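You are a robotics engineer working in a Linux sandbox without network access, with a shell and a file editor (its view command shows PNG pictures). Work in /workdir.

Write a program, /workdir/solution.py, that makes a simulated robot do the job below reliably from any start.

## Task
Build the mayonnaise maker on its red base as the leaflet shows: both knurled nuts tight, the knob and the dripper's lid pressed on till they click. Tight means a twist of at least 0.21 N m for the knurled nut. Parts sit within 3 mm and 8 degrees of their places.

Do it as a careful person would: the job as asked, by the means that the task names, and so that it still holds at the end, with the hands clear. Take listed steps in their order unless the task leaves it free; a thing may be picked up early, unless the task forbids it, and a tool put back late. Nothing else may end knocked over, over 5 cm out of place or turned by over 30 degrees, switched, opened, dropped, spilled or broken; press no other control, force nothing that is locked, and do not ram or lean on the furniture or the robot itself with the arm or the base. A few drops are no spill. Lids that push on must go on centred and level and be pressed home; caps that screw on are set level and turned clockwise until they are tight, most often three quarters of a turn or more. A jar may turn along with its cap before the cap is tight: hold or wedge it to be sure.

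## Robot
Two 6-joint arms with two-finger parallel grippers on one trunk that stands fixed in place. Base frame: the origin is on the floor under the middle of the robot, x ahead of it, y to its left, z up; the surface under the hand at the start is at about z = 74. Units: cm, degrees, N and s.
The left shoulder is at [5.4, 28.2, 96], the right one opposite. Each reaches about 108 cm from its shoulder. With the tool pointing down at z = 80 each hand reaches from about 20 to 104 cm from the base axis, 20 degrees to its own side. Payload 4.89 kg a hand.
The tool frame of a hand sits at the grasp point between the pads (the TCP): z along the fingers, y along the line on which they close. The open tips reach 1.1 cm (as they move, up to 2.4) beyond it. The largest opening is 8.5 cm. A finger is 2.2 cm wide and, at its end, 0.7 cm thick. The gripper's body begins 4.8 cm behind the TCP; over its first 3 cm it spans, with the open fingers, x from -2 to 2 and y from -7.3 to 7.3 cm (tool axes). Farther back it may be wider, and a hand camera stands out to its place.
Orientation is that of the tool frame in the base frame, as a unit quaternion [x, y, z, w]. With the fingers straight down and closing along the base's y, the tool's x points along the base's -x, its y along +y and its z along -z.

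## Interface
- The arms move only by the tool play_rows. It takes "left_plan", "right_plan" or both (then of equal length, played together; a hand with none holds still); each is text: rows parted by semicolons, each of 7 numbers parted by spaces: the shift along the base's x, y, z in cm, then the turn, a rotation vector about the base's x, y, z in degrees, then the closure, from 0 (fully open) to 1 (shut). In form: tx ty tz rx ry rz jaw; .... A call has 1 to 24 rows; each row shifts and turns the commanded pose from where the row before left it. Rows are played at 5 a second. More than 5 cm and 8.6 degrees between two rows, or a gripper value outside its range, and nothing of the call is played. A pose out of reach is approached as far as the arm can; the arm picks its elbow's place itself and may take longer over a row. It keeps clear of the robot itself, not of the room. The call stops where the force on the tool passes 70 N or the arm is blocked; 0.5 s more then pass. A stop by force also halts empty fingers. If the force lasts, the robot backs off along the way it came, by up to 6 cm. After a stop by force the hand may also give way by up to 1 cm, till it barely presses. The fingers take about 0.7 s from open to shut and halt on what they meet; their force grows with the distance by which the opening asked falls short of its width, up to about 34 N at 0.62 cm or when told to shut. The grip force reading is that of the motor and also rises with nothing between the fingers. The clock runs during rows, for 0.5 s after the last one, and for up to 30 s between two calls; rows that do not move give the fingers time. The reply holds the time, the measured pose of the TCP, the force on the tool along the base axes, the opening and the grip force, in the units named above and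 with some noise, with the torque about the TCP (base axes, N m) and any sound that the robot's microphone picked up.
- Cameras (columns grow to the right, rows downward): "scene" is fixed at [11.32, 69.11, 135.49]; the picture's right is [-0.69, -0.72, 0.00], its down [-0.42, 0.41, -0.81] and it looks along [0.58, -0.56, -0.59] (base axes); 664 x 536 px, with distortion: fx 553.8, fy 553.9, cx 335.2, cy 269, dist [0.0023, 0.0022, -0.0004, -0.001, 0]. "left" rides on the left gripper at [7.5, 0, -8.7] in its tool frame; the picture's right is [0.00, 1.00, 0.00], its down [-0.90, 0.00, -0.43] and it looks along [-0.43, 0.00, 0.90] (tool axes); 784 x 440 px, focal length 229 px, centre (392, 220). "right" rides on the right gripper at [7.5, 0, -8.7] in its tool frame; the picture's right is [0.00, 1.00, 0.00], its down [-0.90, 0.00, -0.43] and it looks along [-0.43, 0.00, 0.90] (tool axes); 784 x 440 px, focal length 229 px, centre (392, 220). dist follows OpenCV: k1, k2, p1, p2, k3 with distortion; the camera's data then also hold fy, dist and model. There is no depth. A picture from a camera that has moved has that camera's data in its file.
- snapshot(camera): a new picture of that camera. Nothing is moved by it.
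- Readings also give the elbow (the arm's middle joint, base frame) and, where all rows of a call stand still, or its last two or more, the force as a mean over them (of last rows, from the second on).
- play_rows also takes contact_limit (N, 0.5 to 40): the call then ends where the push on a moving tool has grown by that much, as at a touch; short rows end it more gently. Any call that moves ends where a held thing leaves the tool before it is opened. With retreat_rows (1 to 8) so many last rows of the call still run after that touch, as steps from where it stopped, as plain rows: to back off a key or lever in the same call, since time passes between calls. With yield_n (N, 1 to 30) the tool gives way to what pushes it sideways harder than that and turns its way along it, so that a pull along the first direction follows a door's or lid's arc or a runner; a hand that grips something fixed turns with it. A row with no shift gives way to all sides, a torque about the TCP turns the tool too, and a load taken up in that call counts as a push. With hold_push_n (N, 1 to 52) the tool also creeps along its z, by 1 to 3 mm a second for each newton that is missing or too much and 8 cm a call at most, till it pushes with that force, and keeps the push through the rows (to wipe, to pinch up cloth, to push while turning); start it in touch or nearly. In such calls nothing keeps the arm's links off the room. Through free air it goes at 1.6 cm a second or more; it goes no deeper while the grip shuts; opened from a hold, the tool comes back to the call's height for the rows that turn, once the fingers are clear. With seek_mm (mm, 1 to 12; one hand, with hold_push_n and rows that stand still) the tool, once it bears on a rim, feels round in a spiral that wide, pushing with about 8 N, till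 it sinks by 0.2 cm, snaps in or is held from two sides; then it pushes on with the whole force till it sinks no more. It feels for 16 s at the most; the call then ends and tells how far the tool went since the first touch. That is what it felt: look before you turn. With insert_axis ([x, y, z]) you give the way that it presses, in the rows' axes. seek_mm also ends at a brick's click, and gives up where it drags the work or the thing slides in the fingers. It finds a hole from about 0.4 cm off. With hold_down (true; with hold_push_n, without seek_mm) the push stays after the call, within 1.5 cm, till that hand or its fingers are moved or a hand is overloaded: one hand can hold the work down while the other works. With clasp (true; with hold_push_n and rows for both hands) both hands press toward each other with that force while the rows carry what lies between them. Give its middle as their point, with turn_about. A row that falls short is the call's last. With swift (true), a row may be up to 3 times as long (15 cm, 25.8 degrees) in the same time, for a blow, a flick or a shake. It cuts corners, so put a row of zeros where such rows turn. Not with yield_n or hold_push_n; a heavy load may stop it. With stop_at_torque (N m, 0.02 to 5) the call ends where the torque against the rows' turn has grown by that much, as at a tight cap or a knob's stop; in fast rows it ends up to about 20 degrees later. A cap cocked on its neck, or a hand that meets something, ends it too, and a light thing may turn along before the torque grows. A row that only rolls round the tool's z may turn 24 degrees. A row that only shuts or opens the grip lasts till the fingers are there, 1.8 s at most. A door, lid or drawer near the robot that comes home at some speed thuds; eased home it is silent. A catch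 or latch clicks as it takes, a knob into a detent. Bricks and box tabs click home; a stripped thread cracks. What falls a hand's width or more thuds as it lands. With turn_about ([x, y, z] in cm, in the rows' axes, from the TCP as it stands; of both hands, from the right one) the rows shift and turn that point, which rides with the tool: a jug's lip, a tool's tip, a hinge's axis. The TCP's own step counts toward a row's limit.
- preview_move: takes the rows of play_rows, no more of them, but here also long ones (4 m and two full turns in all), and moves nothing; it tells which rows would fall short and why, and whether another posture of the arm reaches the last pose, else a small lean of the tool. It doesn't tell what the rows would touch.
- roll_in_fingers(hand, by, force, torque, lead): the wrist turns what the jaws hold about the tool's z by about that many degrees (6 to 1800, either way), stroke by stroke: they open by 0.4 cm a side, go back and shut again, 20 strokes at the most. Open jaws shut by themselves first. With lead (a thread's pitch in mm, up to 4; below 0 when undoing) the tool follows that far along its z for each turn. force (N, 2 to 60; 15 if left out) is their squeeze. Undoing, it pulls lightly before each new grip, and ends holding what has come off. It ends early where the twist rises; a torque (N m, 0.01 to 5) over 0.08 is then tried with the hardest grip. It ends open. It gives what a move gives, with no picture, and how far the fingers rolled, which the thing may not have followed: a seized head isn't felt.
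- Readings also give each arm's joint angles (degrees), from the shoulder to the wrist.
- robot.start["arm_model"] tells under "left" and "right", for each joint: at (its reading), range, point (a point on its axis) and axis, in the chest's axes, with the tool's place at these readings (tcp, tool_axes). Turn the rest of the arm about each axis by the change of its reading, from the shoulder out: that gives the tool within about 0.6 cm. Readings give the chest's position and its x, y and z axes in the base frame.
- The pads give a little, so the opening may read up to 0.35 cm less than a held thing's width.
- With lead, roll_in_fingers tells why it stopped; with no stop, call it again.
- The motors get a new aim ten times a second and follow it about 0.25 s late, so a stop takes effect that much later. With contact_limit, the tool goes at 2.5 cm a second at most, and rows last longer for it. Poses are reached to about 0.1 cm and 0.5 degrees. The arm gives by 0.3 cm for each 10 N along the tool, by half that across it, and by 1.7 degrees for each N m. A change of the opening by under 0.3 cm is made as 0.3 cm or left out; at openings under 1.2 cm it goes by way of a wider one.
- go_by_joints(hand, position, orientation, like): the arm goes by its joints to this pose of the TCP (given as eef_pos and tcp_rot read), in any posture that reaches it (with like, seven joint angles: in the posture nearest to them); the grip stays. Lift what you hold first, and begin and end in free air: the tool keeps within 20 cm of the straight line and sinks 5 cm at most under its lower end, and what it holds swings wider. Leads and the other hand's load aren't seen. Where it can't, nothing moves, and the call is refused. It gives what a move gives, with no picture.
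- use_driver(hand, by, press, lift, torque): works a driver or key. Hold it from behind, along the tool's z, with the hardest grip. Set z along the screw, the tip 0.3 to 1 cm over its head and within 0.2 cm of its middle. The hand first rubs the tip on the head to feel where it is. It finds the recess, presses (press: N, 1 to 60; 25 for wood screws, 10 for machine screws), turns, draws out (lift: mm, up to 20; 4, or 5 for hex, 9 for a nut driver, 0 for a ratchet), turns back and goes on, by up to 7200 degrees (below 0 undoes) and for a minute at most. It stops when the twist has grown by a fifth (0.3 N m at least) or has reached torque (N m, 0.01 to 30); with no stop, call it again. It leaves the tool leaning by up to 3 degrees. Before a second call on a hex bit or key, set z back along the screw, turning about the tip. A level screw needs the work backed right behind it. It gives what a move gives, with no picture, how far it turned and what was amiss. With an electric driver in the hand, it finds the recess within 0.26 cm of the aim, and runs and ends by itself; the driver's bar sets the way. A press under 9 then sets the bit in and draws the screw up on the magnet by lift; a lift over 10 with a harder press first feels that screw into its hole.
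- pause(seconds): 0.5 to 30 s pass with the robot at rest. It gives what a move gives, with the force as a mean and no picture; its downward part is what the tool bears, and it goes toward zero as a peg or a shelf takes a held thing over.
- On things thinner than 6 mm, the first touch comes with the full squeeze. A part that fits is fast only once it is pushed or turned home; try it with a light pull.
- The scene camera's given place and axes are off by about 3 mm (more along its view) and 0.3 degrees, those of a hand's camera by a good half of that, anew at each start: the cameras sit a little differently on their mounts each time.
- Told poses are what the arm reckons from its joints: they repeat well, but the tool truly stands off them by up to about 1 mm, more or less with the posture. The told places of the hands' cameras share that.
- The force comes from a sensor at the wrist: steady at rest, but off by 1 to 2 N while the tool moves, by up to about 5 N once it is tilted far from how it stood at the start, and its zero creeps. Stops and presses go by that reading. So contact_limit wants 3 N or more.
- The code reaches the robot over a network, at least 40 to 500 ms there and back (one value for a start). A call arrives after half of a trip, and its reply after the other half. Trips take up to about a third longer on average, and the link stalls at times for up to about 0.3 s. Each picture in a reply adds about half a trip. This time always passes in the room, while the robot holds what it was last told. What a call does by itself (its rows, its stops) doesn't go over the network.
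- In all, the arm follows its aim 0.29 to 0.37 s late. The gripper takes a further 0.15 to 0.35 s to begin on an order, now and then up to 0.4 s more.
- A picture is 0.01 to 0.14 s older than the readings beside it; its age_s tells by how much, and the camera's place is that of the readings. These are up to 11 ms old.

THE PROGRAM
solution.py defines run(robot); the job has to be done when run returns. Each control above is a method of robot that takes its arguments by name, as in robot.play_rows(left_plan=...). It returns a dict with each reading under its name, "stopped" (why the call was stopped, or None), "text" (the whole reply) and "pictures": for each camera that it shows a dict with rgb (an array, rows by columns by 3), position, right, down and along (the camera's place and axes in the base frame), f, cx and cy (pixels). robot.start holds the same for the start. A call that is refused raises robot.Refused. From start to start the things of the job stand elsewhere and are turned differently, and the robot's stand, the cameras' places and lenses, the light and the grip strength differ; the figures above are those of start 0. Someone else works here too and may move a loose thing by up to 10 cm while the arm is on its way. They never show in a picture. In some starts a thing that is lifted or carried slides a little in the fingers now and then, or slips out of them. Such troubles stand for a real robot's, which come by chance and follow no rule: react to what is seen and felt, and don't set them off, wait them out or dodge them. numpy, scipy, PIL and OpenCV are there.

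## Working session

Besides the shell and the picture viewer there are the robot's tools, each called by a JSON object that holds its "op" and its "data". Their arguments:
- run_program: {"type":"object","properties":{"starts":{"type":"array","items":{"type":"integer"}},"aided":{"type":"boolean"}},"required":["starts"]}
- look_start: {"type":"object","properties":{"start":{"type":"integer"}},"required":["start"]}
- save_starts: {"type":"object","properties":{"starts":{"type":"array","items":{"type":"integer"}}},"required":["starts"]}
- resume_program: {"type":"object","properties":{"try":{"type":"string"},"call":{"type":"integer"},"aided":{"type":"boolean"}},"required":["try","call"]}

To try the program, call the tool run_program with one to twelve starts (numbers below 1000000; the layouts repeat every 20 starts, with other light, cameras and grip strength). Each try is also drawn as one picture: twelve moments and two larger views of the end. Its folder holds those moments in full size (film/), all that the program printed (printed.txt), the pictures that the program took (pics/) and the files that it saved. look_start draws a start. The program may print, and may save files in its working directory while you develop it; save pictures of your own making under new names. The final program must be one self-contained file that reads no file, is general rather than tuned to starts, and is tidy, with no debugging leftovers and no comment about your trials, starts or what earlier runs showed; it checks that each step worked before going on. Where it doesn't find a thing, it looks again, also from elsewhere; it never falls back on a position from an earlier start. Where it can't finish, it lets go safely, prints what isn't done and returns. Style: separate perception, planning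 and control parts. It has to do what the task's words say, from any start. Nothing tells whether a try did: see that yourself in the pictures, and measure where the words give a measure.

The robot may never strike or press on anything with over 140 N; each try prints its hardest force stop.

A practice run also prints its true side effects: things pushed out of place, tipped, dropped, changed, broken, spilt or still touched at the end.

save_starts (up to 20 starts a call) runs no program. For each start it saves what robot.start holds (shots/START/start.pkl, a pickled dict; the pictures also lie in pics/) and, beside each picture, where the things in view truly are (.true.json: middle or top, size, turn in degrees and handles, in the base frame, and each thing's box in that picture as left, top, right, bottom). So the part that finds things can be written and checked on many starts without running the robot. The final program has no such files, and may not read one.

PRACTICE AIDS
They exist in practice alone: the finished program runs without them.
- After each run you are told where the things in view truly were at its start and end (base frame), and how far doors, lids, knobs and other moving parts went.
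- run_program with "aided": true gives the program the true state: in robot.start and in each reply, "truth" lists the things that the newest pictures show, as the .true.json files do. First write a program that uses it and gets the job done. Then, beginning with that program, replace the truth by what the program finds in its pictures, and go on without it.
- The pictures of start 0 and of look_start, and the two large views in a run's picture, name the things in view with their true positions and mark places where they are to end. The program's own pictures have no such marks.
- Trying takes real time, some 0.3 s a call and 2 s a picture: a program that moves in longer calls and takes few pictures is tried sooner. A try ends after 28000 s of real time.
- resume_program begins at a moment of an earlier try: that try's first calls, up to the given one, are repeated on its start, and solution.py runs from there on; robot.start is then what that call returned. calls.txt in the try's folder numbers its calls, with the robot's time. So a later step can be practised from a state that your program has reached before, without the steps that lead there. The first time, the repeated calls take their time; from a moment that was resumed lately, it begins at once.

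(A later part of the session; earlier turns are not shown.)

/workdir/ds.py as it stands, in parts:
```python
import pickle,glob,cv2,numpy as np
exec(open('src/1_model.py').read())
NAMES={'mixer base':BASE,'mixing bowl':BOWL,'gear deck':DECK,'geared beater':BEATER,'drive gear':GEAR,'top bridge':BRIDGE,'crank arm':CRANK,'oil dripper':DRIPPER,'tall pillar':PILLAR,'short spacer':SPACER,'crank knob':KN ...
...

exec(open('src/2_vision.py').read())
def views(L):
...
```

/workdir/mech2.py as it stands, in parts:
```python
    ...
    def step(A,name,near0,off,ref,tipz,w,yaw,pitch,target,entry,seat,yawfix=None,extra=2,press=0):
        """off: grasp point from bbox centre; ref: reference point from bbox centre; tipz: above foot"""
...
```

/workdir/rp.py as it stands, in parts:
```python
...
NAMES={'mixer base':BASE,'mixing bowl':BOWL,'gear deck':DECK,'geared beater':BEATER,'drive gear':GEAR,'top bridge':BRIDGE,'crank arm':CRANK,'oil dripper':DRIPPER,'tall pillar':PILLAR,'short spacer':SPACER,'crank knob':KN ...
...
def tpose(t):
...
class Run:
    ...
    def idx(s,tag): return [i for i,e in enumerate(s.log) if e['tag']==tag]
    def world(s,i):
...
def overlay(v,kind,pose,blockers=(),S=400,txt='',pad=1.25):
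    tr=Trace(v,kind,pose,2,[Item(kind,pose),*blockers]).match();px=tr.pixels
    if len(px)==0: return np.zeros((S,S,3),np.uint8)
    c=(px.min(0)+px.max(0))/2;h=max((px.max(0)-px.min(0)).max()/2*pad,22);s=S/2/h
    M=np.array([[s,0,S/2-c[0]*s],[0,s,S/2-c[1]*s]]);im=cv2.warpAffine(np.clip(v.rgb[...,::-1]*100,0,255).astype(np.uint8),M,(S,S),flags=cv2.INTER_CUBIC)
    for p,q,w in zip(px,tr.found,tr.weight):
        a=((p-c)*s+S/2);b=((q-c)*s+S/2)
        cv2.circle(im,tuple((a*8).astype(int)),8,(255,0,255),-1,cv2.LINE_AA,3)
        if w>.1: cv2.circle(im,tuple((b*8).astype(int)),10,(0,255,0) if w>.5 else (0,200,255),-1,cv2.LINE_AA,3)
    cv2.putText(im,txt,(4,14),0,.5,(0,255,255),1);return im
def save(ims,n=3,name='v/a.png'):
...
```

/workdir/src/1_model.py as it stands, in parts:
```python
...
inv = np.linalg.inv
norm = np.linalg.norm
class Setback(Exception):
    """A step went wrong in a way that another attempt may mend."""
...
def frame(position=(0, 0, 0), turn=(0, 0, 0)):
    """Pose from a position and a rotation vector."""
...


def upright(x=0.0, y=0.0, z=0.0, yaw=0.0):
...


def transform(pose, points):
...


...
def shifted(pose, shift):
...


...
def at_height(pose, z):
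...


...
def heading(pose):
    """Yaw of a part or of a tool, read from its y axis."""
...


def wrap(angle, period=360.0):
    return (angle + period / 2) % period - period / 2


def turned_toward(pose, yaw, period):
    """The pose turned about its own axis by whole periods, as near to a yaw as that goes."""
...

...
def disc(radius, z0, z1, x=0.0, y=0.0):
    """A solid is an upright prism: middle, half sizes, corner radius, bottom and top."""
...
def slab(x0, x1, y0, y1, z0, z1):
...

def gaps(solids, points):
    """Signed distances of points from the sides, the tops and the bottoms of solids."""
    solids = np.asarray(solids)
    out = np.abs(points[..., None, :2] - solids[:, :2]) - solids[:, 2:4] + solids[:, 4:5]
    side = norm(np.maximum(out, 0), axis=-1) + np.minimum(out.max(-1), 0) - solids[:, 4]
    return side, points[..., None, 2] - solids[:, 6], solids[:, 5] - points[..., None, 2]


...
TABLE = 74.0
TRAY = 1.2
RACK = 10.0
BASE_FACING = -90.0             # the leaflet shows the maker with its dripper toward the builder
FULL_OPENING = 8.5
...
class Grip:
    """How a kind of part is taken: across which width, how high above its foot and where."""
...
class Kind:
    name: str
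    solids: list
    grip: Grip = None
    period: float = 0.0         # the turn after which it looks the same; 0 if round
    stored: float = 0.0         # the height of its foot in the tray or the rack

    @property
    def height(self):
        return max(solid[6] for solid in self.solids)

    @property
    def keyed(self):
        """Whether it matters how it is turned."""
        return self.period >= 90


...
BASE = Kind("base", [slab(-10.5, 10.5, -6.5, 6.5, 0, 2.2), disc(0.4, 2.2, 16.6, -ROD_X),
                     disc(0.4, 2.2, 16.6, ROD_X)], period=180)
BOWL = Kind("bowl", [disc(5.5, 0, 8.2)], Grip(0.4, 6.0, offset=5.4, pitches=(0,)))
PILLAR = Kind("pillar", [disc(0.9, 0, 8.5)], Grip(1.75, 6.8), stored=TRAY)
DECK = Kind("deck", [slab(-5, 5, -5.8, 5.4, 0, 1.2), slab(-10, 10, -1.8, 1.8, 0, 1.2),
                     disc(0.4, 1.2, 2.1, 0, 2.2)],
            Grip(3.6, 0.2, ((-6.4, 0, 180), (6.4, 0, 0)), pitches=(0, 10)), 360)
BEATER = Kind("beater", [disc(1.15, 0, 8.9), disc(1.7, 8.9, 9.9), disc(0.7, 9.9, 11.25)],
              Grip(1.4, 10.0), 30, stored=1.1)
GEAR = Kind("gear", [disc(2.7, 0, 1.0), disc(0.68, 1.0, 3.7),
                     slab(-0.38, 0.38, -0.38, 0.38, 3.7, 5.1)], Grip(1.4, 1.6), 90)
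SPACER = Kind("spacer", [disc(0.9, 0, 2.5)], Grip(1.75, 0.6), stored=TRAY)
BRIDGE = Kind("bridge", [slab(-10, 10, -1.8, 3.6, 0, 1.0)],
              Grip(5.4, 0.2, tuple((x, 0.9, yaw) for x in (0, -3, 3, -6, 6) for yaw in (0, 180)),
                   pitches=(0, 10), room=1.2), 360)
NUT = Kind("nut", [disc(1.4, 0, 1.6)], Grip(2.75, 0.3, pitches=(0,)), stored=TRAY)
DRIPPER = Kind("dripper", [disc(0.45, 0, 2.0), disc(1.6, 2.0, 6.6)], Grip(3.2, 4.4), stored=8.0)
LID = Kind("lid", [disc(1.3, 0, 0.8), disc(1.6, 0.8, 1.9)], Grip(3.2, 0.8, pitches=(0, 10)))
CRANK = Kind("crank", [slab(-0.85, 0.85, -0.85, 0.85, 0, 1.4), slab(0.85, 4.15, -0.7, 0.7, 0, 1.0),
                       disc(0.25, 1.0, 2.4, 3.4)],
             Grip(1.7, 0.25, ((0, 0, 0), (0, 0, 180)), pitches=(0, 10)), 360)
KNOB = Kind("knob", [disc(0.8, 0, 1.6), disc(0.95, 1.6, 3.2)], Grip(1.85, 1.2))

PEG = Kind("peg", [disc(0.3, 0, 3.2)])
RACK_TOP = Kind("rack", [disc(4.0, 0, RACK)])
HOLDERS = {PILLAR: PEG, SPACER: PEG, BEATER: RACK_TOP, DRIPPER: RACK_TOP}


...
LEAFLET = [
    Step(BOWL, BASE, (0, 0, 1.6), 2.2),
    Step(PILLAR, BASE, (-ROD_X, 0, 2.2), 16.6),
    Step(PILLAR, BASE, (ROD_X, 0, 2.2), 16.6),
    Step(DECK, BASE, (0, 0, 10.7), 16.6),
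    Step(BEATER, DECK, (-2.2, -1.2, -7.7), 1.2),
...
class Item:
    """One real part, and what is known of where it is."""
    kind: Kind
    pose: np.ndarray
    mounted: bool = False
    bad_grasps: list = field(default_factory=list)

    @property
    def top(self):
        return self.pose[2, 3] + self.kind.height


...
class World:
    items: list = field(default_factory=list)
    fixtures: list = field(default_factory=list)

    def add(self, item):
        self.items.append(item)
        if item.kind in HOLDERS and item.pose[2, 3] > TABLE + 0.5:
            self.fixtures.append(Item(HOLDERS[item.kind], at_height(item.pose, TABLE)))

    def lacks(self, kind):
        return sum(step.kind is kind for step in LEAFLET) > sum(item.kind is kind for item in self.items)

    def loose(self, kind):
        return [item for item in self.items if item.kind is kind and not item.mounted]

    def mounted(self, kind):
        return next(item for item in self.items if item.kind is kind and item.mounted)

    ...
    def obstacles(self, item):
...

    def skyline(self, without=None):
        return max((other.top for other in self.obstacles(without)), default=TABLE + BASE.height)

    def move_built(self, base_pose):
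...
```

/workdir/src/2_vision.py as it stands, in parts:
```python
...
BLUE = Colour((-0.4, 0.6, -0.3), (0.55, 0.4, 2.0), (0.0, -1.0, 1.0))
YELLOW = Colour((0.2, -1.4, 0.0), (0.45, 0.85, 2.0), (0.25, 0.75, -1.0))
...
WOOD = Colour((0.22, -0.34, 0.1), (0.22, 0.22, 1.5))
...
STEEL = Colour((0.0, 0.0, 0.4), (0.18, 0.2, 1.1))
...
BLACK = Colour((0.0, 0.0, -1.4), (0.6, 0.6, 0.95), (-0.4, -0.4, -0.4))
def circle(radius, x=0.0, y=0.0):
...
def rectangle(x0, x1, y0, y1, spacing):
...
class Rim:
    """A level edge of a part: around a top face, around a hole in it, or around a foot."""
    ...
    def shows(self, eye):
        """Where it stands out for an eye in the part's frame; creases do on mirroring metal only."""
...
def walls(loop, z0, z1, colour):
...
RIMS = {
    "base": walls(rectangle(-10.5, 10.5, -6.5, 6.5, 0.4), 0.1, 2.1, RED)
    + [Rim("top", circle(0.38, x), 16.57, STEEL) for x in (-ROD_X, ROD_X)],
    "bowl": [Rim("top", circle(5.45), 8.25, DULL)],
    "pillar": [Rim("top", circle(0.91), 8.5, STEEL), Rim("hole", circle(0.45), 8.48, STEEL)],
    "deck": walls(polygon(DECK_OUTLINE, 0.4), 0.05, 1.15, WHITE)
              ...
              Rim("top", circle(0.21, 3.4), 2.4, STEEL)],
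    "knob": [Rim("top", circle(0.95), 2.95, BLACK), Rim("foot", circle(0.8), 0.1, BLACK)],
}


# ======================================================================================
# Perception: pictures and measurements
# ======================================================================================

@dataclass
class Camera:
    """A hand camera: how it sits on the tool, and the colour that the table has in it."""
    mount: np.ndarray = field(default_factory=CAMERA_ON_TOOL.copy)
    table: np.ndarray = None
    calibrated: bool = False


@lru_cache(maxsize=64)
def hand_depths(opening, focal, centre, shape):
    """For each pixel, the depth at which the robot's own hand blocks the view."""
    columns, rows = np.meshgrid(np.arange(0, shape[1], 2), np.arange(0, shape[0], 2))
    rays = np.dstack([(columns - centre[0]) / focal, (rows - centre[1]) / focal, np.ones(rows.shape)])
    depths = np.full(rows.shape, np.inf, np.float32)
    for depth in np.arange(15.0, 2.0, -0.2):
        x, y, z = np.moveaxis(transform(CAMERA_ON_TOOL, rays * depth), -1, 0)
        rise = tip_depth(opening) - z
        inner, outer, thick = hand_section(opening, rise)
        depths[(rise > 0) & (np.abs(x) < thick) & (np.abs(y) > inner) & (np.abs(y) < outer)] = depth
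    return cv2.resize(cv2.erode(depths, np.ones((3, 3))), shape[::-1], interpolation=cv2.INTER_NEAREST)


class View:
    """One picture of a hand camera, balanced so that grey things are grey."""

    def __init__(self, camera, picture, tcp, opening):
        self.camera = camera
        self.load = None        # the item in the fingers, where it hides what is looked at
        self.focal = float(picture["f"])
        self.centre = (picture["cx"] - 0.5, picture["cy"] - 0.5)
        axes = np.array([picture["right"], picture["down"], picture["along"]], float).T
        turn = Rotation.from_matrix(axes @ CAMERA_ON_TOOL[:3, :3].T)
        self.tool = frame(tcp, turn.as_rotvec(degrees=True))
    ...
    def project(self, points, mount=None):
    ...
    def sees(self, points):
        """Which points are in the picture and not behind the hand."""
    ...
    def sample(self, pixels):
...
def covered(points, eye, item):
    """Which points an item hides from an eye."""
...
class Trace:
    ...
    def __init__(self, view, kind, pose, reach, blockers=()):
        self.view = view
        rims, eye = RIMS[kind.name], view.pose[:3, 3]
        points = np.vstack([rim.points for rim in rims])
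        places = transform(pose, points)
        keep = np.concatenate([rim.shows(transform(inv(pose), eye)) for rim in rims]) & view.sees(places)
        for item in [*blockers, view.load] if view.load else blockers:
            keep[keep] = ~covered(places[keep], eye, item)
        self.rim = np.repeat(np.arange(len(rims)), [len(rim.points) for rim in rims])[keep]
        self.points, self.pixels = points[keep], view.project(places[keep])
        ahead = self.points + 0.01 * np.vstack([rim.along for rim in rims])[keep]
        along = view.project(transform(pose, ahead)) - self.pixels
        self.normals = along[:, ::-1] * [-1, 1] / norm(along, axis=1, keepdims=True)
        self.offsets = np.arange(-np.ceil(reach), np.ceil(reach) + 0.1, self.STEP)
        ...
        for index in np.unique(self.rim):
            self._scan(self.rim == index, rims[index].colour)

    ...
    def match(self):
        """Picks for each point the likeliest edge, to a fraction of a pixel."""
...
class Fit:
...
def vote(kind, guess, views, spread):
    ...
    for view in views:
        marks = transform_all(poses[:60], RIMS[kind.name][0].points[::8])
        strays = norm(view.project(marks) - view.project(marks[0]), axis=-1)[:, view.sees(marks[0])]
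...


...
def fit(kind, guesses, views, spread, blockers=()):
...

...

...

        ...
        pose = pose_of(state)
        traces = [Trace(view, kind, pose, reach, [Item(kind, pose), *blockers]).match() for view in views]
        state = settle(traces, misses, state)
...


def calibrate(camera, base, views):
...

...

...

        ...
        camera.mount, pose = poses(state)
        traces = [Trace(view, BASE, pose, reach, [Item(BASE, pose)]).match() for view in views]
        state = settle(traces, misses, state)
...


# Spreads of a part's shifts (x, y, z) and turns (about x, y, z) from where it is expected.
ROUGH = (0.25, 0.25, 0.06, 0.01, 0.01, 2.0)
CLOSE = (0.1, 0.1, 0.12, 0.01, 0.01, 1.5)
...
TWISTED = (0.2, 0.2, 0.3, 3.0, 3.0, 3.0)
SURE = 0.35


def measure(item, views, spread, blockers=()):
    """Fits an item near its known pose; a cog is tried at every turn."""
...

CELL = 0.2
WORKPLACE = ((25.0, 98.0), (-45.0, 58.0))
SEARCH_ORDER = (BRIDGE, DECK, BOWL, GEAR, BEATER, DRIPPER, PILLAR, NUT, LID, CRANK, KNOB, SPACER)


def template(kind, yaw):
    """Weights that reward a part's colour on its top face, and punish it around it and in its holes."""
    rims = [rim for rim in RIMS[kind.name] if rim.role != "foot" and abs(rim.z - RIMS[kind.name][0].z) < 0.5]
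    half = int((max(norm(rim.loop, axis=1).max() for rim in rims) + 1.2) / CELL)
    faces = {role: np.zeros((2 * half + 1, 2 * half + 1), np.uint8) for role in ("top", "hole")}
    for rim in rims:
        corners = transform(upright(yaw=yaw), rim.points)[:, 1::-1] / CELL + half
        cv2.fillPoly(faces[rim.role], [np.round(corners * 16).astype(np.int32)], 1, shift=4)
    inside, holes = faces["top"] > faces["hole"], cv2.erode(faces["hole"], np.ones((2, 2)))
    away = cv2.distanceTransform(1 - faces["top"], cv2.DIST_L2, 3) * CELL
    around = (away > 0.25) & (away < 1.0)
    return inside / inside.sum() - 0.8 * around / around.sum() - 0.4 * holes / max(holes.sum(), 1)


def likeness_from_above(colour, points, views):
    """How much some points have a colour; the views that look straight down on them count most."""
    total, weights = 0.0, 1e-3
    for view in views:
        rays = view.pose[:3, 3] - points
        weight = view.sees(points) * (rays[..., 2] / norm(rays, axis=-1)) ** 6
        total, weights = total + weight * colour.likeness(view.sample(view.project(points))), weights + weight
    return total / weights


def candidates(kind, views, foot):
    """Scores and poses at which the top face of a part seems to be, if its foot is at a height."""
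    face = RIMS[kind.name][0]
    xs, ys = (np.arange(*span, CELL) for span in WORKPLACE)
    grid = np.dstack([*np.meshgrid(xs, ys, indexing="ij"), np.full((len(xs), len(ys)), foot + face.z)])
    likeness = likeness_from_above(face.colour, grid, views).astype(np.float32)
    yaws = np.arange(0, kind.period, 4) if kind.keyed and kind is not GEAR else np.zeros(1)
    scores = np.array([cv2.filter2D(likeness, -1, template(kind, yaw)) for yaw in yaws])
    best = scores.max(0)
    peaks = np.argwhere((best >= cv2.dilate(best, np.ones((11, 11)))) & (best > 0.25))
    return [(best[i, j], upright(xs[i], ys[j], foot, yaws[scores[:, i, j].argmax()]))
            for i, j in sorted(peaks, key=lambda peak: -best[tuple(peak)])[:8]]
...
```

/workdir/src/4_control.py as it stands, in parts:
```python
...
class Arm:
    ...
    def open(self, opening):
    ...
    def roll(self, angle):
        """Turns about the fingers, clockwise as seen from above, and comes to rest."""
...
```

View /workdir/v/a.png

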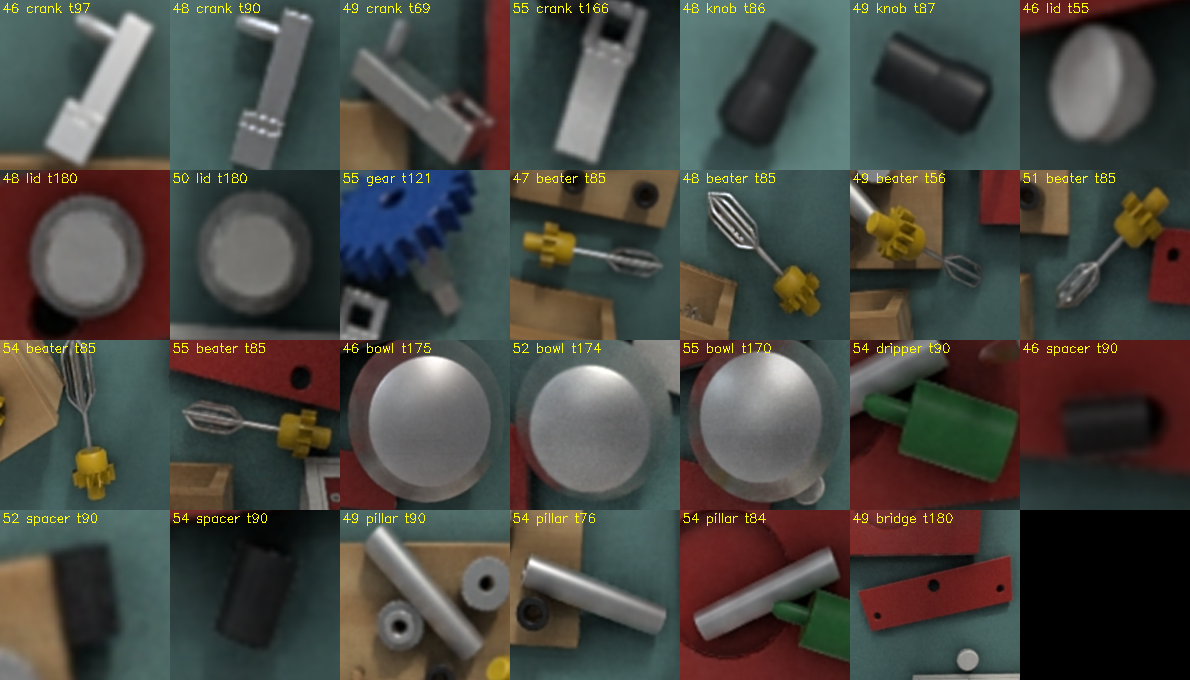

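```bash
cd /workdir && cp -r src src_018 && python3 - <<'E'
import re
p='src/1_model.py';s=open(p).read()
def sub(a,b,n=1):
    global s
    assert s.count(a)>=1,a
    s=s.replace(a,b,n)
sub('''def gaps(solids, points):''','''def corners(solids):
    """Points around the tops and the bottoms of solids."""
    angles = np.radians(np.arange(7.5, 360, 15))
    ring = np.c_[np.cos(angles), np.sin(angles)]
    return np.vstack([np.c_[(x, y) + np.sign(ring) * (length - radius, width - radius) + ring * radius,
                            np.full(len(ring), z)]
                      for x, y, length, width, radius, *heights in solids for z in heights])


def gaps(solids, points):''')
sub('''def wrap(angle''','''def slant(pose):
    """The angle between a pose's z axis and the vertical."""
    return np.degrees(np.arccos(min(abs(pose[2, 2]), 1.0)))


def levelled(pose):
    return upright(*pose[:3, 3], heading(pose))


def wrap(angle''')
sub('''TRAY = 1.2
RACK = 10.0
''','')
sub('''    stored: float = 0.0         # the height of its foot in the tray or the rack

    @property
    def height(self):''','''    hang: float = 0.0           # of a part that cannot stand: how far it reaches down through the rack

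    @property
    def whole(self):
        return self

    @property
    def height(self):''')
sub(", stored=TRAY)",")",9)
sub('''BEATER = Kind("beater", [disc(1.15, 0, 8.9), disc(1.7, 8.9, 9.9), disc(0.7, 9.9, 11.25)],
              Grip(1.4, 10.0), 30, stored=1.1)''','''BEATER = Kind("beater", [disc(0.8, 0, 2.0), disc(1.12, 2.0, 8.9), disc(1.7, 8.9, 9.9), disc(0.7, 9.9, 11.25)],
              Grip(1.4, 10.0), 30, hang=8.9)''')
sub("stored=8.0","hang=2.0")
sub('''PEG = Kind("peg", [disc(0.3, 0, 3.2)])
RACK_TOP = Kind("rack", [disc(4.0, 0, RACK)])
HOLDERS = {PILLAR: PEG, SPACER: PEG, BEATER: RACK_TOP, DRIPPER: RACK_TOP}
''','''TRAY = Kind("tray", [slab(-10, 10, -4.75, 4.75, 0, 1.2)], period=180)
PEG = Kind("peg", [disc(0.3, 0, 3.2)])
RACK = Kind("rack", [slab(-8.5, 8.5, -3, 3, 0, 10)], period=180)
PLATFORMS = (TRAY, RACK, BASE, DECK, BRIDGE)
BACK_OF_TABLE = Kind("room for the leaflet", [slab(85 + 0.54 * z, 110, 5, 65, 0, z + 4) for z in range(0, 26, 4)])


@dataclass(eq=False)
class Posture(Kind):
    """A way in which a part may come to lie when it falls. Its frame is level, on the ground under it."""
    part: Kind = None
    lean: np.ndarray = None     # the pose of the part in that frame
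    tilt: float = 0.0           # how far the part is tipped over about y
    band: np.ndarray = None     # the ends of the line on which fingers that close along y can take it

    @property
    def whole(self):
        return self.part


def tumbled(kind, tilts, width, band, first=np.eye(4)):
    """The postures of a part that is turned in some way first, and then tipped over by several angles."""
    postures = []
    for tilt in tilts:
        lean = frame(turn=(0, tilt, 0)) @ first
        points = transform(lean, corners(kind.solids))
        middle = transform(lean, np.mean(band, axis=0)) if kind.hang else (points.min(0) + points.max(0)) / 2
        lean = shifted(lean, -np.r_[middle[:2], points[:, 2].min()])
        boxes = [transform(lean, corners([solid])) for solid in kind.solids]
        solids = [slab(*np.c_[box.min(0), box.max(0)].ravel()) for box in boxes]
        period = 0 if tilt % 180 == 0 and not kind.keyed else 360
        postures.append(Posture(kind.name, solids, Grip(width, 0.0), period, 0.0, kind, lean, tilt,
                                transform(lean, band)))
    return postures


def on_axis(z0, z1):
    return [(0, 0, z0), (0, 0, z1)]


CRANK_ENDS = [(1.65, -0.7, 0.5), (1.65, 0.7, 0.5)]
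POSTURES = {
    PILLAR: tumbled(PILLAR, (0, 60, 90), 1.75, on_axis(5.0, 8.0)),
    BEATER: tumbled(BEATER, (60, 85), 1.4, on_axis(10.0, 11.25)),
    GEAR: tumbled(GEAR, (0, 121), 5.3, on_axis(0.0, 1.0)),
    SPACER: tumbled(SPACER, (0, 90), 1.75, on_axis(0.2, 2.4)),
    NUT: tumbled(NUT, (0, 45, 90, 135, 180), 2.75, on_axis(0.5, 1.6)),
    DRIPPER: tumbled(DRIPPER, (60, 90, 180), 3.2, on_axis(4.4, 6.5)),
    LID: tumbled(LID, (0, 60, 90, 135, 180), 3.2, on_axis(0.8, 1.9)),
    CRANK: [posture for side in (90, -90)
            for posture in tumbled(CRANK, (60, 90), 5.0, CRANK_ENDS, upright(yaw=side))]
    + tumbled(CRANK, (0,), 5.0, CRANK_ENDS, upright(yaw=90))
    + tumbled(CRANK, (180,), 5.0, CRANK_ENDS, upright(yaw=90) @ frame(turn=(0, 14, 0))),
    KNOB: tumbled(KNOB, (0, 87, 180), 1.85, on_axis(1.9, 3.0)),
}
''')
sub('''    mounted: bool = False
    bad_grasps''','''    mounted: bool = False
    doubtful: bool = False      # it may have fallen, and has not been looked at closely since
    bad_grasps''')
a=s.index('    def add(self, item):');b=s.index('    def mounted(self, kind):')
s=s[:a]+'''    def lacks(self, kind):
        return sum(step.kind is kind for step in LEAFLET) > sum(item.kind.whole is kind for item in self.items)

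    def loose(self, kind):
        return [item for item in self.items if item.kind.whole is kind and not item.mounted]

'''+s[b:]
sub('''    fixtures: list = field(default_factory=list)
''','''    fixtures: list = field(default_factory=list)
    false_leads: list = field(default_factory=list)
''')
sub('''    def skyline(self''','''    def ground(self, points, without=None):
        """The height of what a part would stand on at some places."""
        level = np.full(points.shape[:-1], TABLE)
        for item in self.obstacles(without):
            if item.kind in PLATFORMS:
                plates = [solid for solid in item.kind.solids if solid[4] == 0]
                over = gaps(plates, transform(inv(levelled(item.pose)), points))[0].min(-1) < 0
                level[over] = np.maximum(level[over], item.pose[2, 3] + plates[0][6])
        return level

    def skyline(self''')
open(p,'w').write(s)

p='src/2_vision.py';s=open(p).read()
sub('''    "knob": [Rim("top", circle(0.95), 2.95, BLACK), Rim("foot", circle(0.8), 0.1, BLACK)],
}
''','''    "knob": [Rim("top", circle(0.95), 2.95, BLACK), Rim("foot", circle(0.8), 0.1, BLACK)],
    "tray": walls(rectangle(-10, 10, -4.75, 4.75, 0.4), 0.05, 1.15, WOOD),
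    "rack": [Rim("top", rectangle(-8.5, 8.5, -3, 3, 0.4), 9.95, WOOD)],
}
# Convex lumps that make up the outline of a part, where its solids are not close enough to it.
LUMPS = {
    "beater": [(YELLOW, [disc(1.6, 8.95, 9.9)]), (YELLOW, [disc(1.15, 7.68, 8.95)]),
               (YELLOW, [disc(0.67, 9.9, 11.25)]), (STEEL, [disc(0.2, 4.6, 7.68)])],
    "gear": [(BLUE, [disc(2.55, 0, 1.0)]), (STEEL, GEAR.solids[1:2]), (STEEL, GEAR.solids[2:])],
    "nut": [(STEEL, [disc(1.38, 0.5, 1.6)]), (STEEL, [disc(0.8, 0, 0.5)])],
    "knob": [(BLACK, [disc(0.8, 1.5, 3.2), disc(0.95, 2.0, 2.95)]), (BLACK, [disc(0.8, 0, 1.5)])],
}


class Rims:
    """The look of a part that stands upright."""

    def __init__(self, kind):
        self.kind, self.rims = kind, RIMS[kind.name]
        self.colour, self.z, self.marks = self.rims[0].colour, self.rims[0].z, self.rims[0].points[::8]
        self.faces = [(rim.role, rim.points) for rim in self.rims if rim.role != "foot" and abs(rim.z - self.z) < 0.5]

    def contours(self, eye):
        """The points, directions and colour of each edge that shows to an eye in the part's frame."""
        for rim in self.rims:
            shown = rim.shows(eye) & ~covered(rim.points, eye, Item(self.kind, np.eye(4)))
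            yield rim.points[shown], rim.along[shown], rim.colour


class Silhouette:
    """The look of a part in any posture: the outline of its lumps."""
    SPACING = 0.15

    def __init__(self, posture):
        lumps = LUMPS.get(posture.name) or [(RIMS[posture.name][0].colour, [solid]) for solid in posture.part.solids]
        self.lumps = [(colour, transform(posture.lean, corners(solids))) for colour, solids in lumps]
        self.colour, self.marks = lumps[0][0], np.vstack([points[::6] for _, points in self.lumps])
        self.z = np.mean([points[:, 2] for colour, points in self.lumps if colour is self.colour])
        self.faces = [("top", self._outline(points, np.array([0, 0, 1e3])))
                      for colour, points in self.lumps if colour is self.colour]

    @staticmethod
    def _shadow(points, eye):
        return ((points - eye)[:, :2] * eye[2] / (eye[2] - points[:, 2:])).astype(np.float32)

    def _outline(self, points, eye):
        return points[cv2.convexHull(self._shadow(points, eye), returnPoints=False).ravel()]

    def contours(self, eye):
        outlines = [self._outline(points, eye) for _, points in self.lumps]
        for (colour, _), outline in zip(self.lumps, outlines):
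            ahead = np.roll(outline, -1, 0) - outline
            lengths = np.r_[0, np.cumsum(norm(ahead, axis=1))]
            stations = np.arange(0.05, lengths[-1], self.SPACING)
            side = np.searchsorted(lengths, stations) - 1
            along = ahead[side] / norm(ahead[side], axis=1, keepdims=True)
            points = outline[side] + along * (stations - lengths[side])[:, None]
            others = [self._shadow(other, eye) for other in outlines if other is not outline]
            shown = np.array([all(cv2.pointPolygonTest(other, spot.tolist(), True) < -0.06 for other in others)
                              for spot in self._shadow(points, eye)])
            shown &= norm(np.cross(along, points - eye), axis=1) > 0.4 * norm(points - eye, axis=1)
            yield points[shown], along[shown], colour


@lru_cache(maxsize=None)
def look_of(kind):
    return Rims(kind) if kind is kind.whole else Silhouette(kind)
''')
sub('''        rims, eye = RIMS[kind.name], view.pose[:3, 3]
        points = np.vstack([rim.points for rim in rims])
        places = transform(pose, points)
        keep = np.concatenate([rim.shows(transform(inv(pose), eye)) for rim in rims]) & view.sees(places)
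''','''        eye = view.pose[:3, 3]
        edges, directions, colours = zip(*look_of(kind).contours(transform(inv(pose), eye)))
        points = np.vstack(edges)
        places = transform(pose, points)
        keep = view.sees(places)
''')
sub("np.repeat(np.arange(len(rims)), [len(rim.points) for rim in rims])[keep]","np.repeat(np.arange(len(edges)), [len(edge) for edge in edges])[keep]")
sub("np.vstack([rim.along for rim in rims])[keep]","np.vstack(directions)[keep]")
sub("rims[index].colour)","colours[index])")
sub("RIMS[kind.name][0].points[::8])","look_of(kind).marks)")
sub("reach, [Item(kind, pose), *blockers]).match()","reach, blockers).match()")
sub("reach, [Item(BASE, pose)]).match()","reach).match()")
sub('''SURE = 0.35
''','''FALLEN = (0.25, 0.25, 0.06, 0.3, 1.0, 5.0)
ASKEW = (0.3, 0.3, 0.45, 3.0, 7.0, 5.0)
SURE = 0.35
''')
a=s.index('CELL = 0.2')
s=s[:a]+'''CELL = 0.2
WORKPLACE = ((25.0, 98.0), (-45.0, 58.0))
SEARCH_ORDER = (BRIDGE, DECK, BOWL, GEAR, BEATER, DRIPPER, PILLAR, NUT, LID, CRANK, SPACER, KNOB)


@lru_cache(maxsize=None)
def template(kind, yaw):
    """Weights that reward a part's colour on its top face, and punish it around it and in its holes."""
    outlines = look_of(kind).faces
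    half = int((max(norm(points[:, :2], axis=1).max() for _, points in outlines) + 1.2) / CELL)
    faces = {role: np.zeros((2 * half + 1, 2 * half + 1), np.uint8) for role in ("top", "hole")}
    for role, points in outlines:
        cells = transform(upright(yaw=yaw), points)[:, 1::-1] / CELL + half
        cv2.fillPoly(faces[role], [np.round(cells * 16).astype(np.int32)], 1, shift=4)
    inside, holes = faces["top"] > faces["hole"], cv2.erode(faces["hole"], np.ones((2, 2)))
    away = cv2.distanceTransform(1 - faces["top"], cv2.DIST_L2, 3) * CELL
    around = (away > 0.25) & (away < 1.0)
    return inside / inside.sum() - 0.8 * around / around.sum() - 0.4 * holes / max(holes.sum(), 1)


def likeness_from_above(colour, points, views):
    """How much some points have a colour; the views that look straight down on them count most."""
    total, weights = 0.0, 1e-3
    for view in views:
        rays = view.pose[:3, 3] - points
        weight = view.sees(points) * (rays[..., 2] / norm(rays, axis=-1)) ** 6
        total, weights = total + weight * colour.likeness(view.sample(view.project(points))), weights + weight
    return total / weights


def terrain(world, area=WORKPLACE, without=None):
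    """A grid of points on the table, or on the flat things that lie on it."""
    xs, ys = (np.arange(*span, CELL) for span in area)
    grid = np.dstack([*np.meshgrid(xs, ys, indexing="ij"), np.zeros((len(xs), len(ys)))])
    grid[..., 2] = world.ground(grid, without)
    return grid


def candidates(kind, views, ground):
    """Scores and poses at which the top face of a part seems to be, the best first."""
    look, feet = look_of(kind), ground - (0, 0, kind.hang)
    likeness = likeness_from_above(look.colour, feet + (0, 0, look.z), views).astype(np.float32)
    yaws = np.arange(0, kind.period, 4 if kind is kind.whole else 10) if kind.period > 90 else np.zeros(1)
    scores = np.array([cv2.filter2D(likeness, -1, template(kind, yaw)) for yaw in yaws])
    best = scores.max(0) * (feet[..., 2] >= TABLE)
    peaks = np.argwhere((best >= cv2.dilate(best, np.ones((11, 11)))) & (best > 0.25))
    return [(best[i, j], upright(*feet[i, j], yaws[scores[:, i, j].argmax()]))
            for i, j in sorted(peaks, key=lambda peak: -best[tuple(peak)])[:10]]


def views_of(item, views):
    """The two views that look most steeply down on an item."""
    top = transform(item.pose, [(0, 0, look_of(item.kind).z)])
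    return sorted((view for view in views if view.sees(top)[0]),
                  key=lambda view: norm(view.pose[:2, 3] - top[0, :2]))[:2]


def rough_fit(item, views, others, spread=ROUGH):
    chosen = views_of(item, views)
    return measure(item, chosen, spread, others) if chosen else Fit(item.pose, 0.0, 0)


def overlaps(item, other):
    middle = transform(inv(other.pose) @ item.pose, [(0, 0, item.kind.height / 2)])
    beside, above, below = gaps(other.kind.solids, middle)
    depth = np.maximum(above, below) - item.kind.height / 2 + 0.5
    return bool((np.maximum(beside, depth) < 0.2).any())


def search(kinds, views, known, ground, spread=ROUGH, least=0.25):
    """The likeliest part of some kinds that is not one of the known items, and how likely it is."""
    best, most = None, 0.9
    for kind in kinds:
        for score, pose in candidates(kind, views, ground):
            item = Item(kind, pose)
            if score + 1.0 < most or any(overlaps(item, other) for other in known):
                continue
            found = rough_fit(item, views, known, spread)
            if found.support > least and score + found.support > most:
                best, most = Item(kind, found.pose), score + found.support
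    return best, most


def identify(item, views, world):
    """Finds from close views how a part lies that may have fallen; tells whether it is there at all."""
    area = [(middle - 7.0, middle + 7.0) for middle in item.pose[:2, 3]]
    ground, known, kind = terrain(world, area, item), world.others(item), item.kind.whole
    best, most = None, 0.5
    for posture in POSTURES.get(kind, [kind]):
        poses = [pose for _, pose in candidates(posture, views, ground)
                 if not any(overlaps(Item(posture, pose), other) for other in known)]
        yaws = (0, 180) if posture.period else (0,)
        for guess in [pose @ upright(yaw=yaw) for pose in poses[:1] for yaw in yaws]:
            for spread, handicap in ((FALLEN, 0.0), (ASKEW, 0.1)):
                found = measure(Item(posture, guess), views, spread, known)
                if found.support - handicap > most:
                    best, most = Item(posture, found.pose), found.support - handicap
    if best is None:
        return False
    part = best.pose if best.kind is kind else best.pose @ best.kind.lean
    if kind is not best.kind and not kind.hang and part[2, 2] > np.cos(np.radians(5)):
        best = Item(kind, levelled(part))
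    item.kind, item.pose = best.kind, best.pose
    return True


def find_base(world, views):
    """Puts the base into the world, or moves it and all that is built on it to where it is now."""
    built = [item for item in world.items if item.mounted]
    if built:
        found = max((measure(built[0], [view], ROUGH, built[1:]) for view in views),
                    key=lambda found: found.support * found.count)
        if found.support > 0.6 and found.count > 60:
            if norm(found.pose[:2, 3] - built[0].pose[:2, 3]) > 0.3:
                world.move_built(at_height(found.pose, built[0].pose[2, 3]))
            return
    base, _ = search([BASE], views, [], terrain(World()))
    if base is None:
        raise Setback("the base is not to be seen")
    facing = heading(built[0].pose) if built else BASE_FACING
    pose = turned_toward(base.pose, facing, BASE.period)
    if built:
        world.move_built(pose)
    else:
        world.items.append(Item(BASE, pose, mounted=True))


def find_fixtures(world, views):
    """Finds the rack and the tray; the tray's pegs go along with it."""
    found = []
    for kind in (RACK, TRAY):
        fixture, _ = search([kind], views, found, terrain(World()))
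        earlier = next((item for item in world.fixtures if item.kind is kind), None)
        if not (fixture or earlier):
            raise Setback(f"the {kind.name} is not to be seen")
        found.append(fixture or earlier)
    world.fixtures = found + [item for item in world.fixtures if item.kind is PEG]


def take_stock(world, views):
    """Keeps the loose parts that are still where they were, and searches for the others."""
    find_base(world, views)
    find_fixtures(world, views)
    earlier, world.items = world.items, [item for item in world.items if item.mounted]
    first = len(earlier) == 1
    for item in earlier:
        if not item.mounted:
            found = rough_fit(item, views, [other for other in earlier if other is not item])
            if found.support > 0.55:
                item.pose = found.pose
                world.items.append(item)
    for kind in SEARCH_ORDER:
        while world.lacks(kind):
            known, ground = world.items + world.false_leads, terrain(world)
            item, likelihood = search([kind], views, known, ground)
            if likelihood < 1.4 and not first:
                fallen = search(POSTURES.get(kind, [kind]), views, known, ground, ASKEW, SURE)
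                item = fallen[0] if fallen[1] > likelihood + 0.15 else item or fallen[0]
            if item is None:
                break
            item.doubtful = not first
            world.items.append(item)
            if first and kind in (PILLAR, SPACER):
                world.fixtures.append(Item(PEG, at_height(item.pose, TABLE)))
'''
open(p,'w').write(s)
E
sed -i 's/Trace(v,kind,pose,2,\[Item(kind,pose),\*blockers\])/Trace(v,kind,pose,2,blockers)/' rp.py
cat > t_stock.py <<'E'
from rp import *
import multiprocessing as mp
def job(d):
    R=Run(d);idx=R.idx('survey')[:6];V=[R.view(i) for i in idx];w=World();t0=time.time();out=[]
    global search
    S=[];_s=search
    def s2(kinds,*a,**k):
        r=_s(kinds,*a,**k);S.append('%s %.2f'%(kinds[0].name,r[1]));return r
    search=s2
    try: take_stock(w,V)
    except Setback as e: out.append(str(e))
    search=_s
    T={(t['name'],tuple(t['centre'])):t for i in idx for t in R.log[i]['truth']}.values()
    for it in w.items:
        c=[tpose(t)[:3,3]-it.pose[:3,3] for t in T if NAMES.get(t['name']) is it.kind]
        e=min(c,key=norm) if c else None
        if e is not None and norm(e)>.45 and not (it.kind in(NUT,SPACER) and len(c)<2): out.append('%s off %s'%(it.kind.name,e))
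    out+=['lacks '+k.name for k in SEARCH_ORDER if w.lacks(k)]
    return d[5:],'%.0fs'%(time.time()-t0),[x for x in S if float(x.split()[1])<1.35],out
if __name__=='__main__':
    with mp.Pool(2) as p:
        for r in p.imap(job,sorted(sum((glob.glob(a) for a in sys.argv[1:]),[]))): print(*r)
E
OMP_NUM_THREADS=1 timeout 560 python3 t_stock.py 'runs/018*' 'runs/021*'
```

```text
018_start33 17s [] ['spacer off [12.33  8.72  1.05]', 'knob off [-12.29  -8.57  -1.37]']
018_start34 14s [] []
018_start35 2s [] ['the rack is not to be seen', 'lacks bridge', 'lacks deck', 'lacks bowl', 'lacks gear', 'lacks beater', 'lacks dripper', 'lacks pillar', 'lacks nut', 'lacks lid', 'lacks crank', 'lacks spacer', 'lacks knob']
018_start36 13s [] ['lacks beater', 'lacks dripper']
018_start37 14s [] []
018_start38 2s [] ['the rack is not to be seen', 'lacks bridge', 'lacks deck', 'lacks bowl', 'lacks gear', 'lacks beater', 'lacks dripper', 'lacks pillar', 'lacks nut', 'lacks lid', 'lacks crank', 'lacks spacer', 'lacks knob']
018_start39 17s [] ['spacer off [13.02 12.8   1.07]', 'lacks knob']
018_start40 2s [] ['the rack is not to be seen', 'lacks bridge', 'lacks deck', 'lacks bowl', 'lacks gear', 'lacks beater', 'lacks dripper', 'lacks pillar', 'lacks nut', 'lacks lid', 'lacks crank', 'lacks spacer', 'lacks knob']
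018_start41 2s [] ['the rack is not to be seen', 'lacks bridge', 'lacks deck', 'lacks bowl', 'lacks gear', 'lacks beater', 'lacks dripper', 'lacks pillar', 'lacks nut', 'lacks lid', 'lacks crank', 'lacks spacer', 'lacks knob']
018_start42 2s [] ['the rack is not to be seen', 'lacks bridge', 'lacks deck', 'lacks bowl', 'lacks gear', 'lacks beater', 'lacks dripper', 'lacks pillar', 'lacks nut', 'lacks lid', 'lacks crank', 'lacks spacer', 'lacks knob']
018_start44 14s [] []
018_start45 14s [] []
021_start46 14s [] []
021_start47 12s [] []
021_start48 1s [] ['the rack is not to be seen', 'lacks bridge', 'lacks deck', 'lacks bowl', 'lacks gear', 'lacks beater', 'lacks dripper', 'lacks pillar', 'lacks nut', 'lacks lid', 'lacks crank', 'lacks spacer', 'lacks knob']
021_start49 13s [] []
021_start50 2s [] ['the rack is not to be seen', 'lacks bridge', 'lacks deck', 'lacks bowl', 'lacks gear', 'lacks beater', 'lacks dripper', 'lacks pillar', 'lacks nut', 'lacks lid', 'lacks crank', 'lacks spacer', 'lacks knob']
021_start51 14s [] []
021_start52 14s [] []
021_start53 14s [] []
021_start54 14s [] []
021_start55 2s [] ['the rack is not to be seen', 'lacks bridge', 'lacks deck', 'lacks bowl', 'lacks gear', 'lacks beater', 'lacks dripper', 'lacks pillar', 'lacks nut', 'lacks lid', 'lacks crank', 'lacks spacer', 'lacks knob']
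```

```bash
cd /workdir && cat > t_rack.py <<'E'
from rp import *
ims=[]
for d in ['018_start35','018_start36','018_start38','018_start34']:
    R=Run('runs/'+d);idx=R.idx('survey')[:6];V=[R.view(i) for i in idx]
    T={(t['name'],tuple(t['centre'])):t for i in idx for t in R.log[i]['truth']}.values()
    dr=[t for t in T if t['name']=='oil dripper'][0];P=upright(*dr['centre'][:2],74,dr['yaw'])@frame((-6,0,0))
    if d=='018_start35': print({t['name'] for t in T})
    it=Item(RACK,P);ch=views_of(it,V)
    print(d,P[:3,3],dr['yaw'],[(round(s,2),(inv(P)@p)[:2,3],round(wrap(heading(p)-heading(P),180))) for s,p in candidates(RACK,V,terrain(World()))[:3]])
    for v in ch:
        f=measure(it,[v],ROUGH);print('  ',f.support,f.count,(inv(P)@f.pose)[:3,3]);ims.append(overlay(v,RACK,P,S=290,txt=d,pad=1.5))
save(ims,4)
E
python3 t_rack.py
```

```text
{'oil dripper', 'geared beater', 'drive gear', 'mixing bowl', 'knurled nut', 'dripper lid', 'crank arm', 'top bridge', 'gear deck', 'short spacer', 'crank knob', 'tall pillar', 'mixer base'}
018_start35 [87.3 -2.7 74. ] -91.0 [(np.float32(0.52), array([-0.06, -2.51]), 3), (np.float32(0.47), array([ 10.66, -20.52]), -13), (np.float32(0.33), array([  6.06, -20.6 ]), 11)]
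   0.7119200263481252 75 [-0.05 -0.06  0.01]
   0.5263175365733773 33 [-0.    0.13  0.01]
018_start36 [88.85 -4.93 74.  ] -74.0 [(np.float32(0.58), array([ 0.05, -2.98]), 2), (np.float32(0.47), array([ -0.11, -21.66]), -10), (np.float32(0.37), array([ -4.31, -21.08]), -14)]
   0.7421097294461045 75 [0.07 0.02 0.01]
   0.5708828212830059 52 [0.03 0.11 0.01]
018_start38 [ 83.35 -14.63  74.  ] -109.0 [(np.float32(0.48), array([  3.92, -17.  ]), 13), (np.float32(0.46), array([-0.07, -2.94]), -3), (np.float32(0.33), array([  0.65, -18.55]), 17)]
   0.7387764443299086 75 [ 0.04 -0.01  0.  ]
   0.6764880440773002 69 [-0.05 -0.    0.01]
018_start34 [ 82.1 -16.1  74. ] -60.0 [(np.float32(0.52), array([-0.14, -0.03]), 0), (np.float32(0.48), array([-10.52, -13.21]), -36), (np.float32(0.39), array([ 3.08, -0.05]), 0)]
   0.8514142860303301 118 [-0.06  0.02  0.04]
   0.6865233734515488 52 [0.   0.14 0.01]
```

View /workdir/v/a.png

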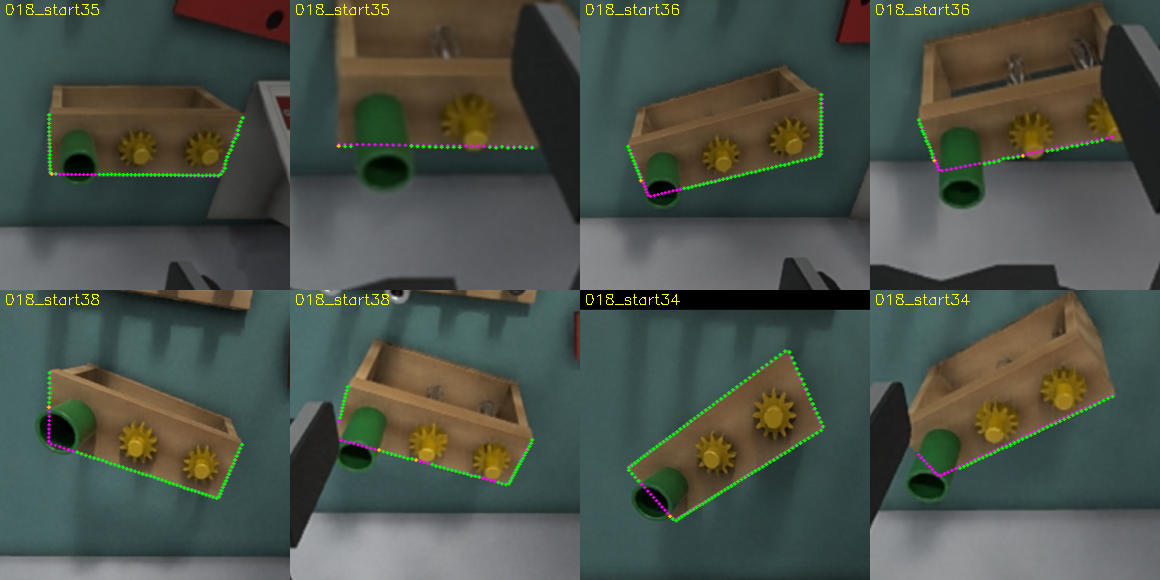

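```bash
cd /workdir && cat > ed.py <<'E'
class Ed:
    def __init__(s,p): s.p='/workdir/src/'+p;s.s=open(s.p).read()
    def __enter__(s): return s
    def __exit__(s,t,*a):
        if t is None: open(s.p,'w').write(s.s)
    def sub(s,a,b,n=1):
        assert s.s.count(a)>=1,'missing: '+a
        assert n!=1 or s.s.count(a)==1,'ambiguous: '+a
        s.s=s.s.replace(a,b,n)
    def cut(s,a,b,new):
        i=s.s.index(a);j=s.s.index(b,i) if b else len(s.s);s.s=s.s[:i]+new+s.s[j:]
E
python3 - <<'E'
from ed import Ed
with Ed('1_model.py') as e:
    e.sub('''PLATFORMS = (TRAY''','''KEPT_ON = {PILLAR: TRAY, SPACER: TRAY, NUT: TRAY, BEATER: RACK, DRIPPER: RACK}
PLATFORMS = (TRAY''')
with Ed('2_vision.py') as e:
    e.sub('''ROUGH = (''','''VAGUE = (0.8, 1.8, 0.05, 0.01, 0.01, 3.0)
ROUGH = (''')
    e.sub('''[Rim("top", rectangle(-8.5, 8.5, -3, 3, 0.4), 9.95, WOOD)]''','''walls(rectangle(-8.5, 8.5, -3, 3, 0.4), 0.05, 9.95, WOOD)''')
    e.sub("search([kind], views, found, terrain(World()))","search([kind], views, found, terrain(World()), VAGUE, SURE)")
    e.sub("for kind in (RACK, TRAY):","for kind in (TRAY, RACK):")
    e.sub('''            item = Item(kind, pose)
            if score + 1.0''','''            item = Item(kind, pose)
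            usual = TABLE + (KEPT_ON[kind].height - kind.hang if kind in KEPT_ON else 0.0)
            score -= 0.2 * (abs(pose[2, 3] - usual) > 0.3)
            if score + 1.0''')
    e.sub("best, most = None, 0.9","best, most = None, 0.75")
    e.sub("CRANK, SPACER, KNOB)","CRANK, KNOB, SPACER)")
E
OMP_NUM_THREADS=1 timeout 560 python3 t_stock.py 'runs/018*' 'runs/021*'
```

```text
018_start33 13s [] []
018_start34 12s [] []
018_start35 13s [] []
018_start36 11s [] ['lacks dripper']
018_start37 12s [] []
018_start38 12s [] []
018_start39 15s [] []
018_start40 12s [] ['knob off [-27.36  -7.44  -1.23]', 'spacer off [26.32  2.89  1.17]']
018_start41 11s [] []
018_start42 12s [] []
018_start44 13s [] []
018_start45 12s [] []
021_start46 13s [] []
021_start47 11s [] []
021_start48 11s [] []
021_start49 12s [] []
021_start50 12s [] []
021_start51 12s [] []
021_start52 13s [] []
021_start53 11s [] []
021_start54 12s [] []
021_start55 11s [] []
```

```bash
cd /workdir && cat > t_tmp.py <<'E'
from rp import *
for d,kinds in [('018_start36',[DRIPPER]),('018_start40',[KNOB,SPACER]),('018_start35',[KNOB,SPACER,BEATER]),('018_start33',[KNOB,SPACER])]:
    R=Run('runs/'+d);idx=R.idx('survey')[:6];V=[R.view(i) for i in idx];w=World();take_stock(w,V)
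    print(d,[(i.kind.name,np.r_[i.pose[:3,3],heading(i.pose)].round(1)) for i in w.fixtures[:2]+[i for i in w.items if i.kind in kinds]])
    kn=[i for i in w.items if i.kind not in kinds]
    for k in kinds:
        for s,p in candidates(k,V,terrain(w))[:5]:
            it=Item(k,p)
            print('  ',k.name,'%.2f'%s,p[:3,3],any(overlaps(it,o) for o in kn),'%.2f'%rough_fit(it,V,kn).support)
E
python3 t_tmp.py
```

```text
018_start36 [('tray', array([ 70.9, -10.7,  74. ,  90.8])), ('rack', array([ 88.9,  -5. ,  74.1, 106.3]))]
   dripper 0.63 [ 89.   -10.6   82.08] False 0.09
018_start40 [('tray', array([ 68.8, -13.4,  74.1,  75. ])), ('rack', array([86.9, -9.5, 74.1, 59.2])), ('knob', array([73. , -7. , 75.2, -0. ])), ('spacer', array([ 71.9, -11.7,  75.2,   0. ])), ('spacer', array([ 45.6, -14.6,  74. ,  -0. ]))]
   knob 0.66 [ 45.6 -14.4  74. ] False 0.47
   knob 0.65 [53.2  39.   75.46] False 0.18
   knob 0.56 [54.6  35.2  75.46] False 0.13
   knob 0.54 [72.8  -7.   75.26] False 0.86
   knob 0.52 [ 71.4  -11.6   75.26] False 0.73
   spacer 0.79 [ 45.6 -14.6  74. ] False 0.27
   spacer 0.72 [53.2  39.   75.46] False 0.19
   spacer 0.66 [ 71.8  -11.6   75.26] False 0.48
   spacer 0.66 [73.   -7.   75.26] False 0.84
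   spacer 0.59 [54.8  35.2  75.46] False 0.25
018_start35 [('tray', array([ 68.2, -13.9,  74.1,  76.6])), ('rack', array([87.2, -2.7, 74.1, 89.7])), ('beater', array([87.2, -3.2, 75.3, -1.4])), ('beater', array([87.3,  2.8, 75.3, -1. ])), ('knob', array([ 48.8, -17.9,  74. ,  -0. ])), ('spacer', array([72.5, -7.2, 75.3,  0. ])), ('spacer', array([ 71.3, -12.1,  75.3,   0. ]))]
   knob 0.66 [ 48.8 -17.8  74. ] False 0.81
   knob 0.54 [53.6  36.6  75.34] False 0.26
   knob 0.53 [72.2 -7.4 75.3] False 0.45
   knob 0.52 [54.   40.6  75.34] False 0.25
   knob 0.52 [ 70.8 -12.   75.3] False 0.66
   spacer 0.72 [ 49. -18.  74.] False 0.39
   spacer 0.66 [53.6  36.8  75.34] False 0.26
   spacer 0.65 [72.4 -7.4 75.3] False 0.86
   spacer 0.64 [ 71.2 -12.   75.3] False 0.83
   spacer 0.62 [54.2  40.8  75.34] False 0.27
   beater 0.72 [87.   -3.2  75.24] False 0.33
   beater 0.69 [87.2   2.8  75.24] False 0.28
018_start33 [('tray', array([ 65.4, -12.8,  74.2,  90.4])), ('rack', array([ 78.8, -17.1,  74.1,  95.5])), ('knob', array([ 55.6, -18.9,  74. ,  -0. ])), ('spacer', array([67.9, -5.3, 75.3,  0. ])), ('spacer', array([ 67.9, -10.3,  75.4,  -0. ]))]
   knob 0.64 [53.2  38.4  75.36] False 0.25
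   knob 0.61 [ 55.6 -18.8  74. ] False 0.88
   knob 0.48 [55.4  35.2  75.36] False 0.18
   knob 0.47 [ 67.6  -10.2   75.37] False 0.50
   knob 0.45 [67.6  -5.4  75.37] False 0.25
   spacer 0.70 [53.2  38.4  75.36] False 0.28
   spacer 0.67 [ 55.6 -18.8  74. ] False 0.60
   spacer 0.62 [ 67.8  -10.2   75.37] False 0.58
   spacer 0.62 [67.8  -5.4  75.37] False 0.79
   spacer 0.52 [55.6  35.2  75.36] False 0.30
```

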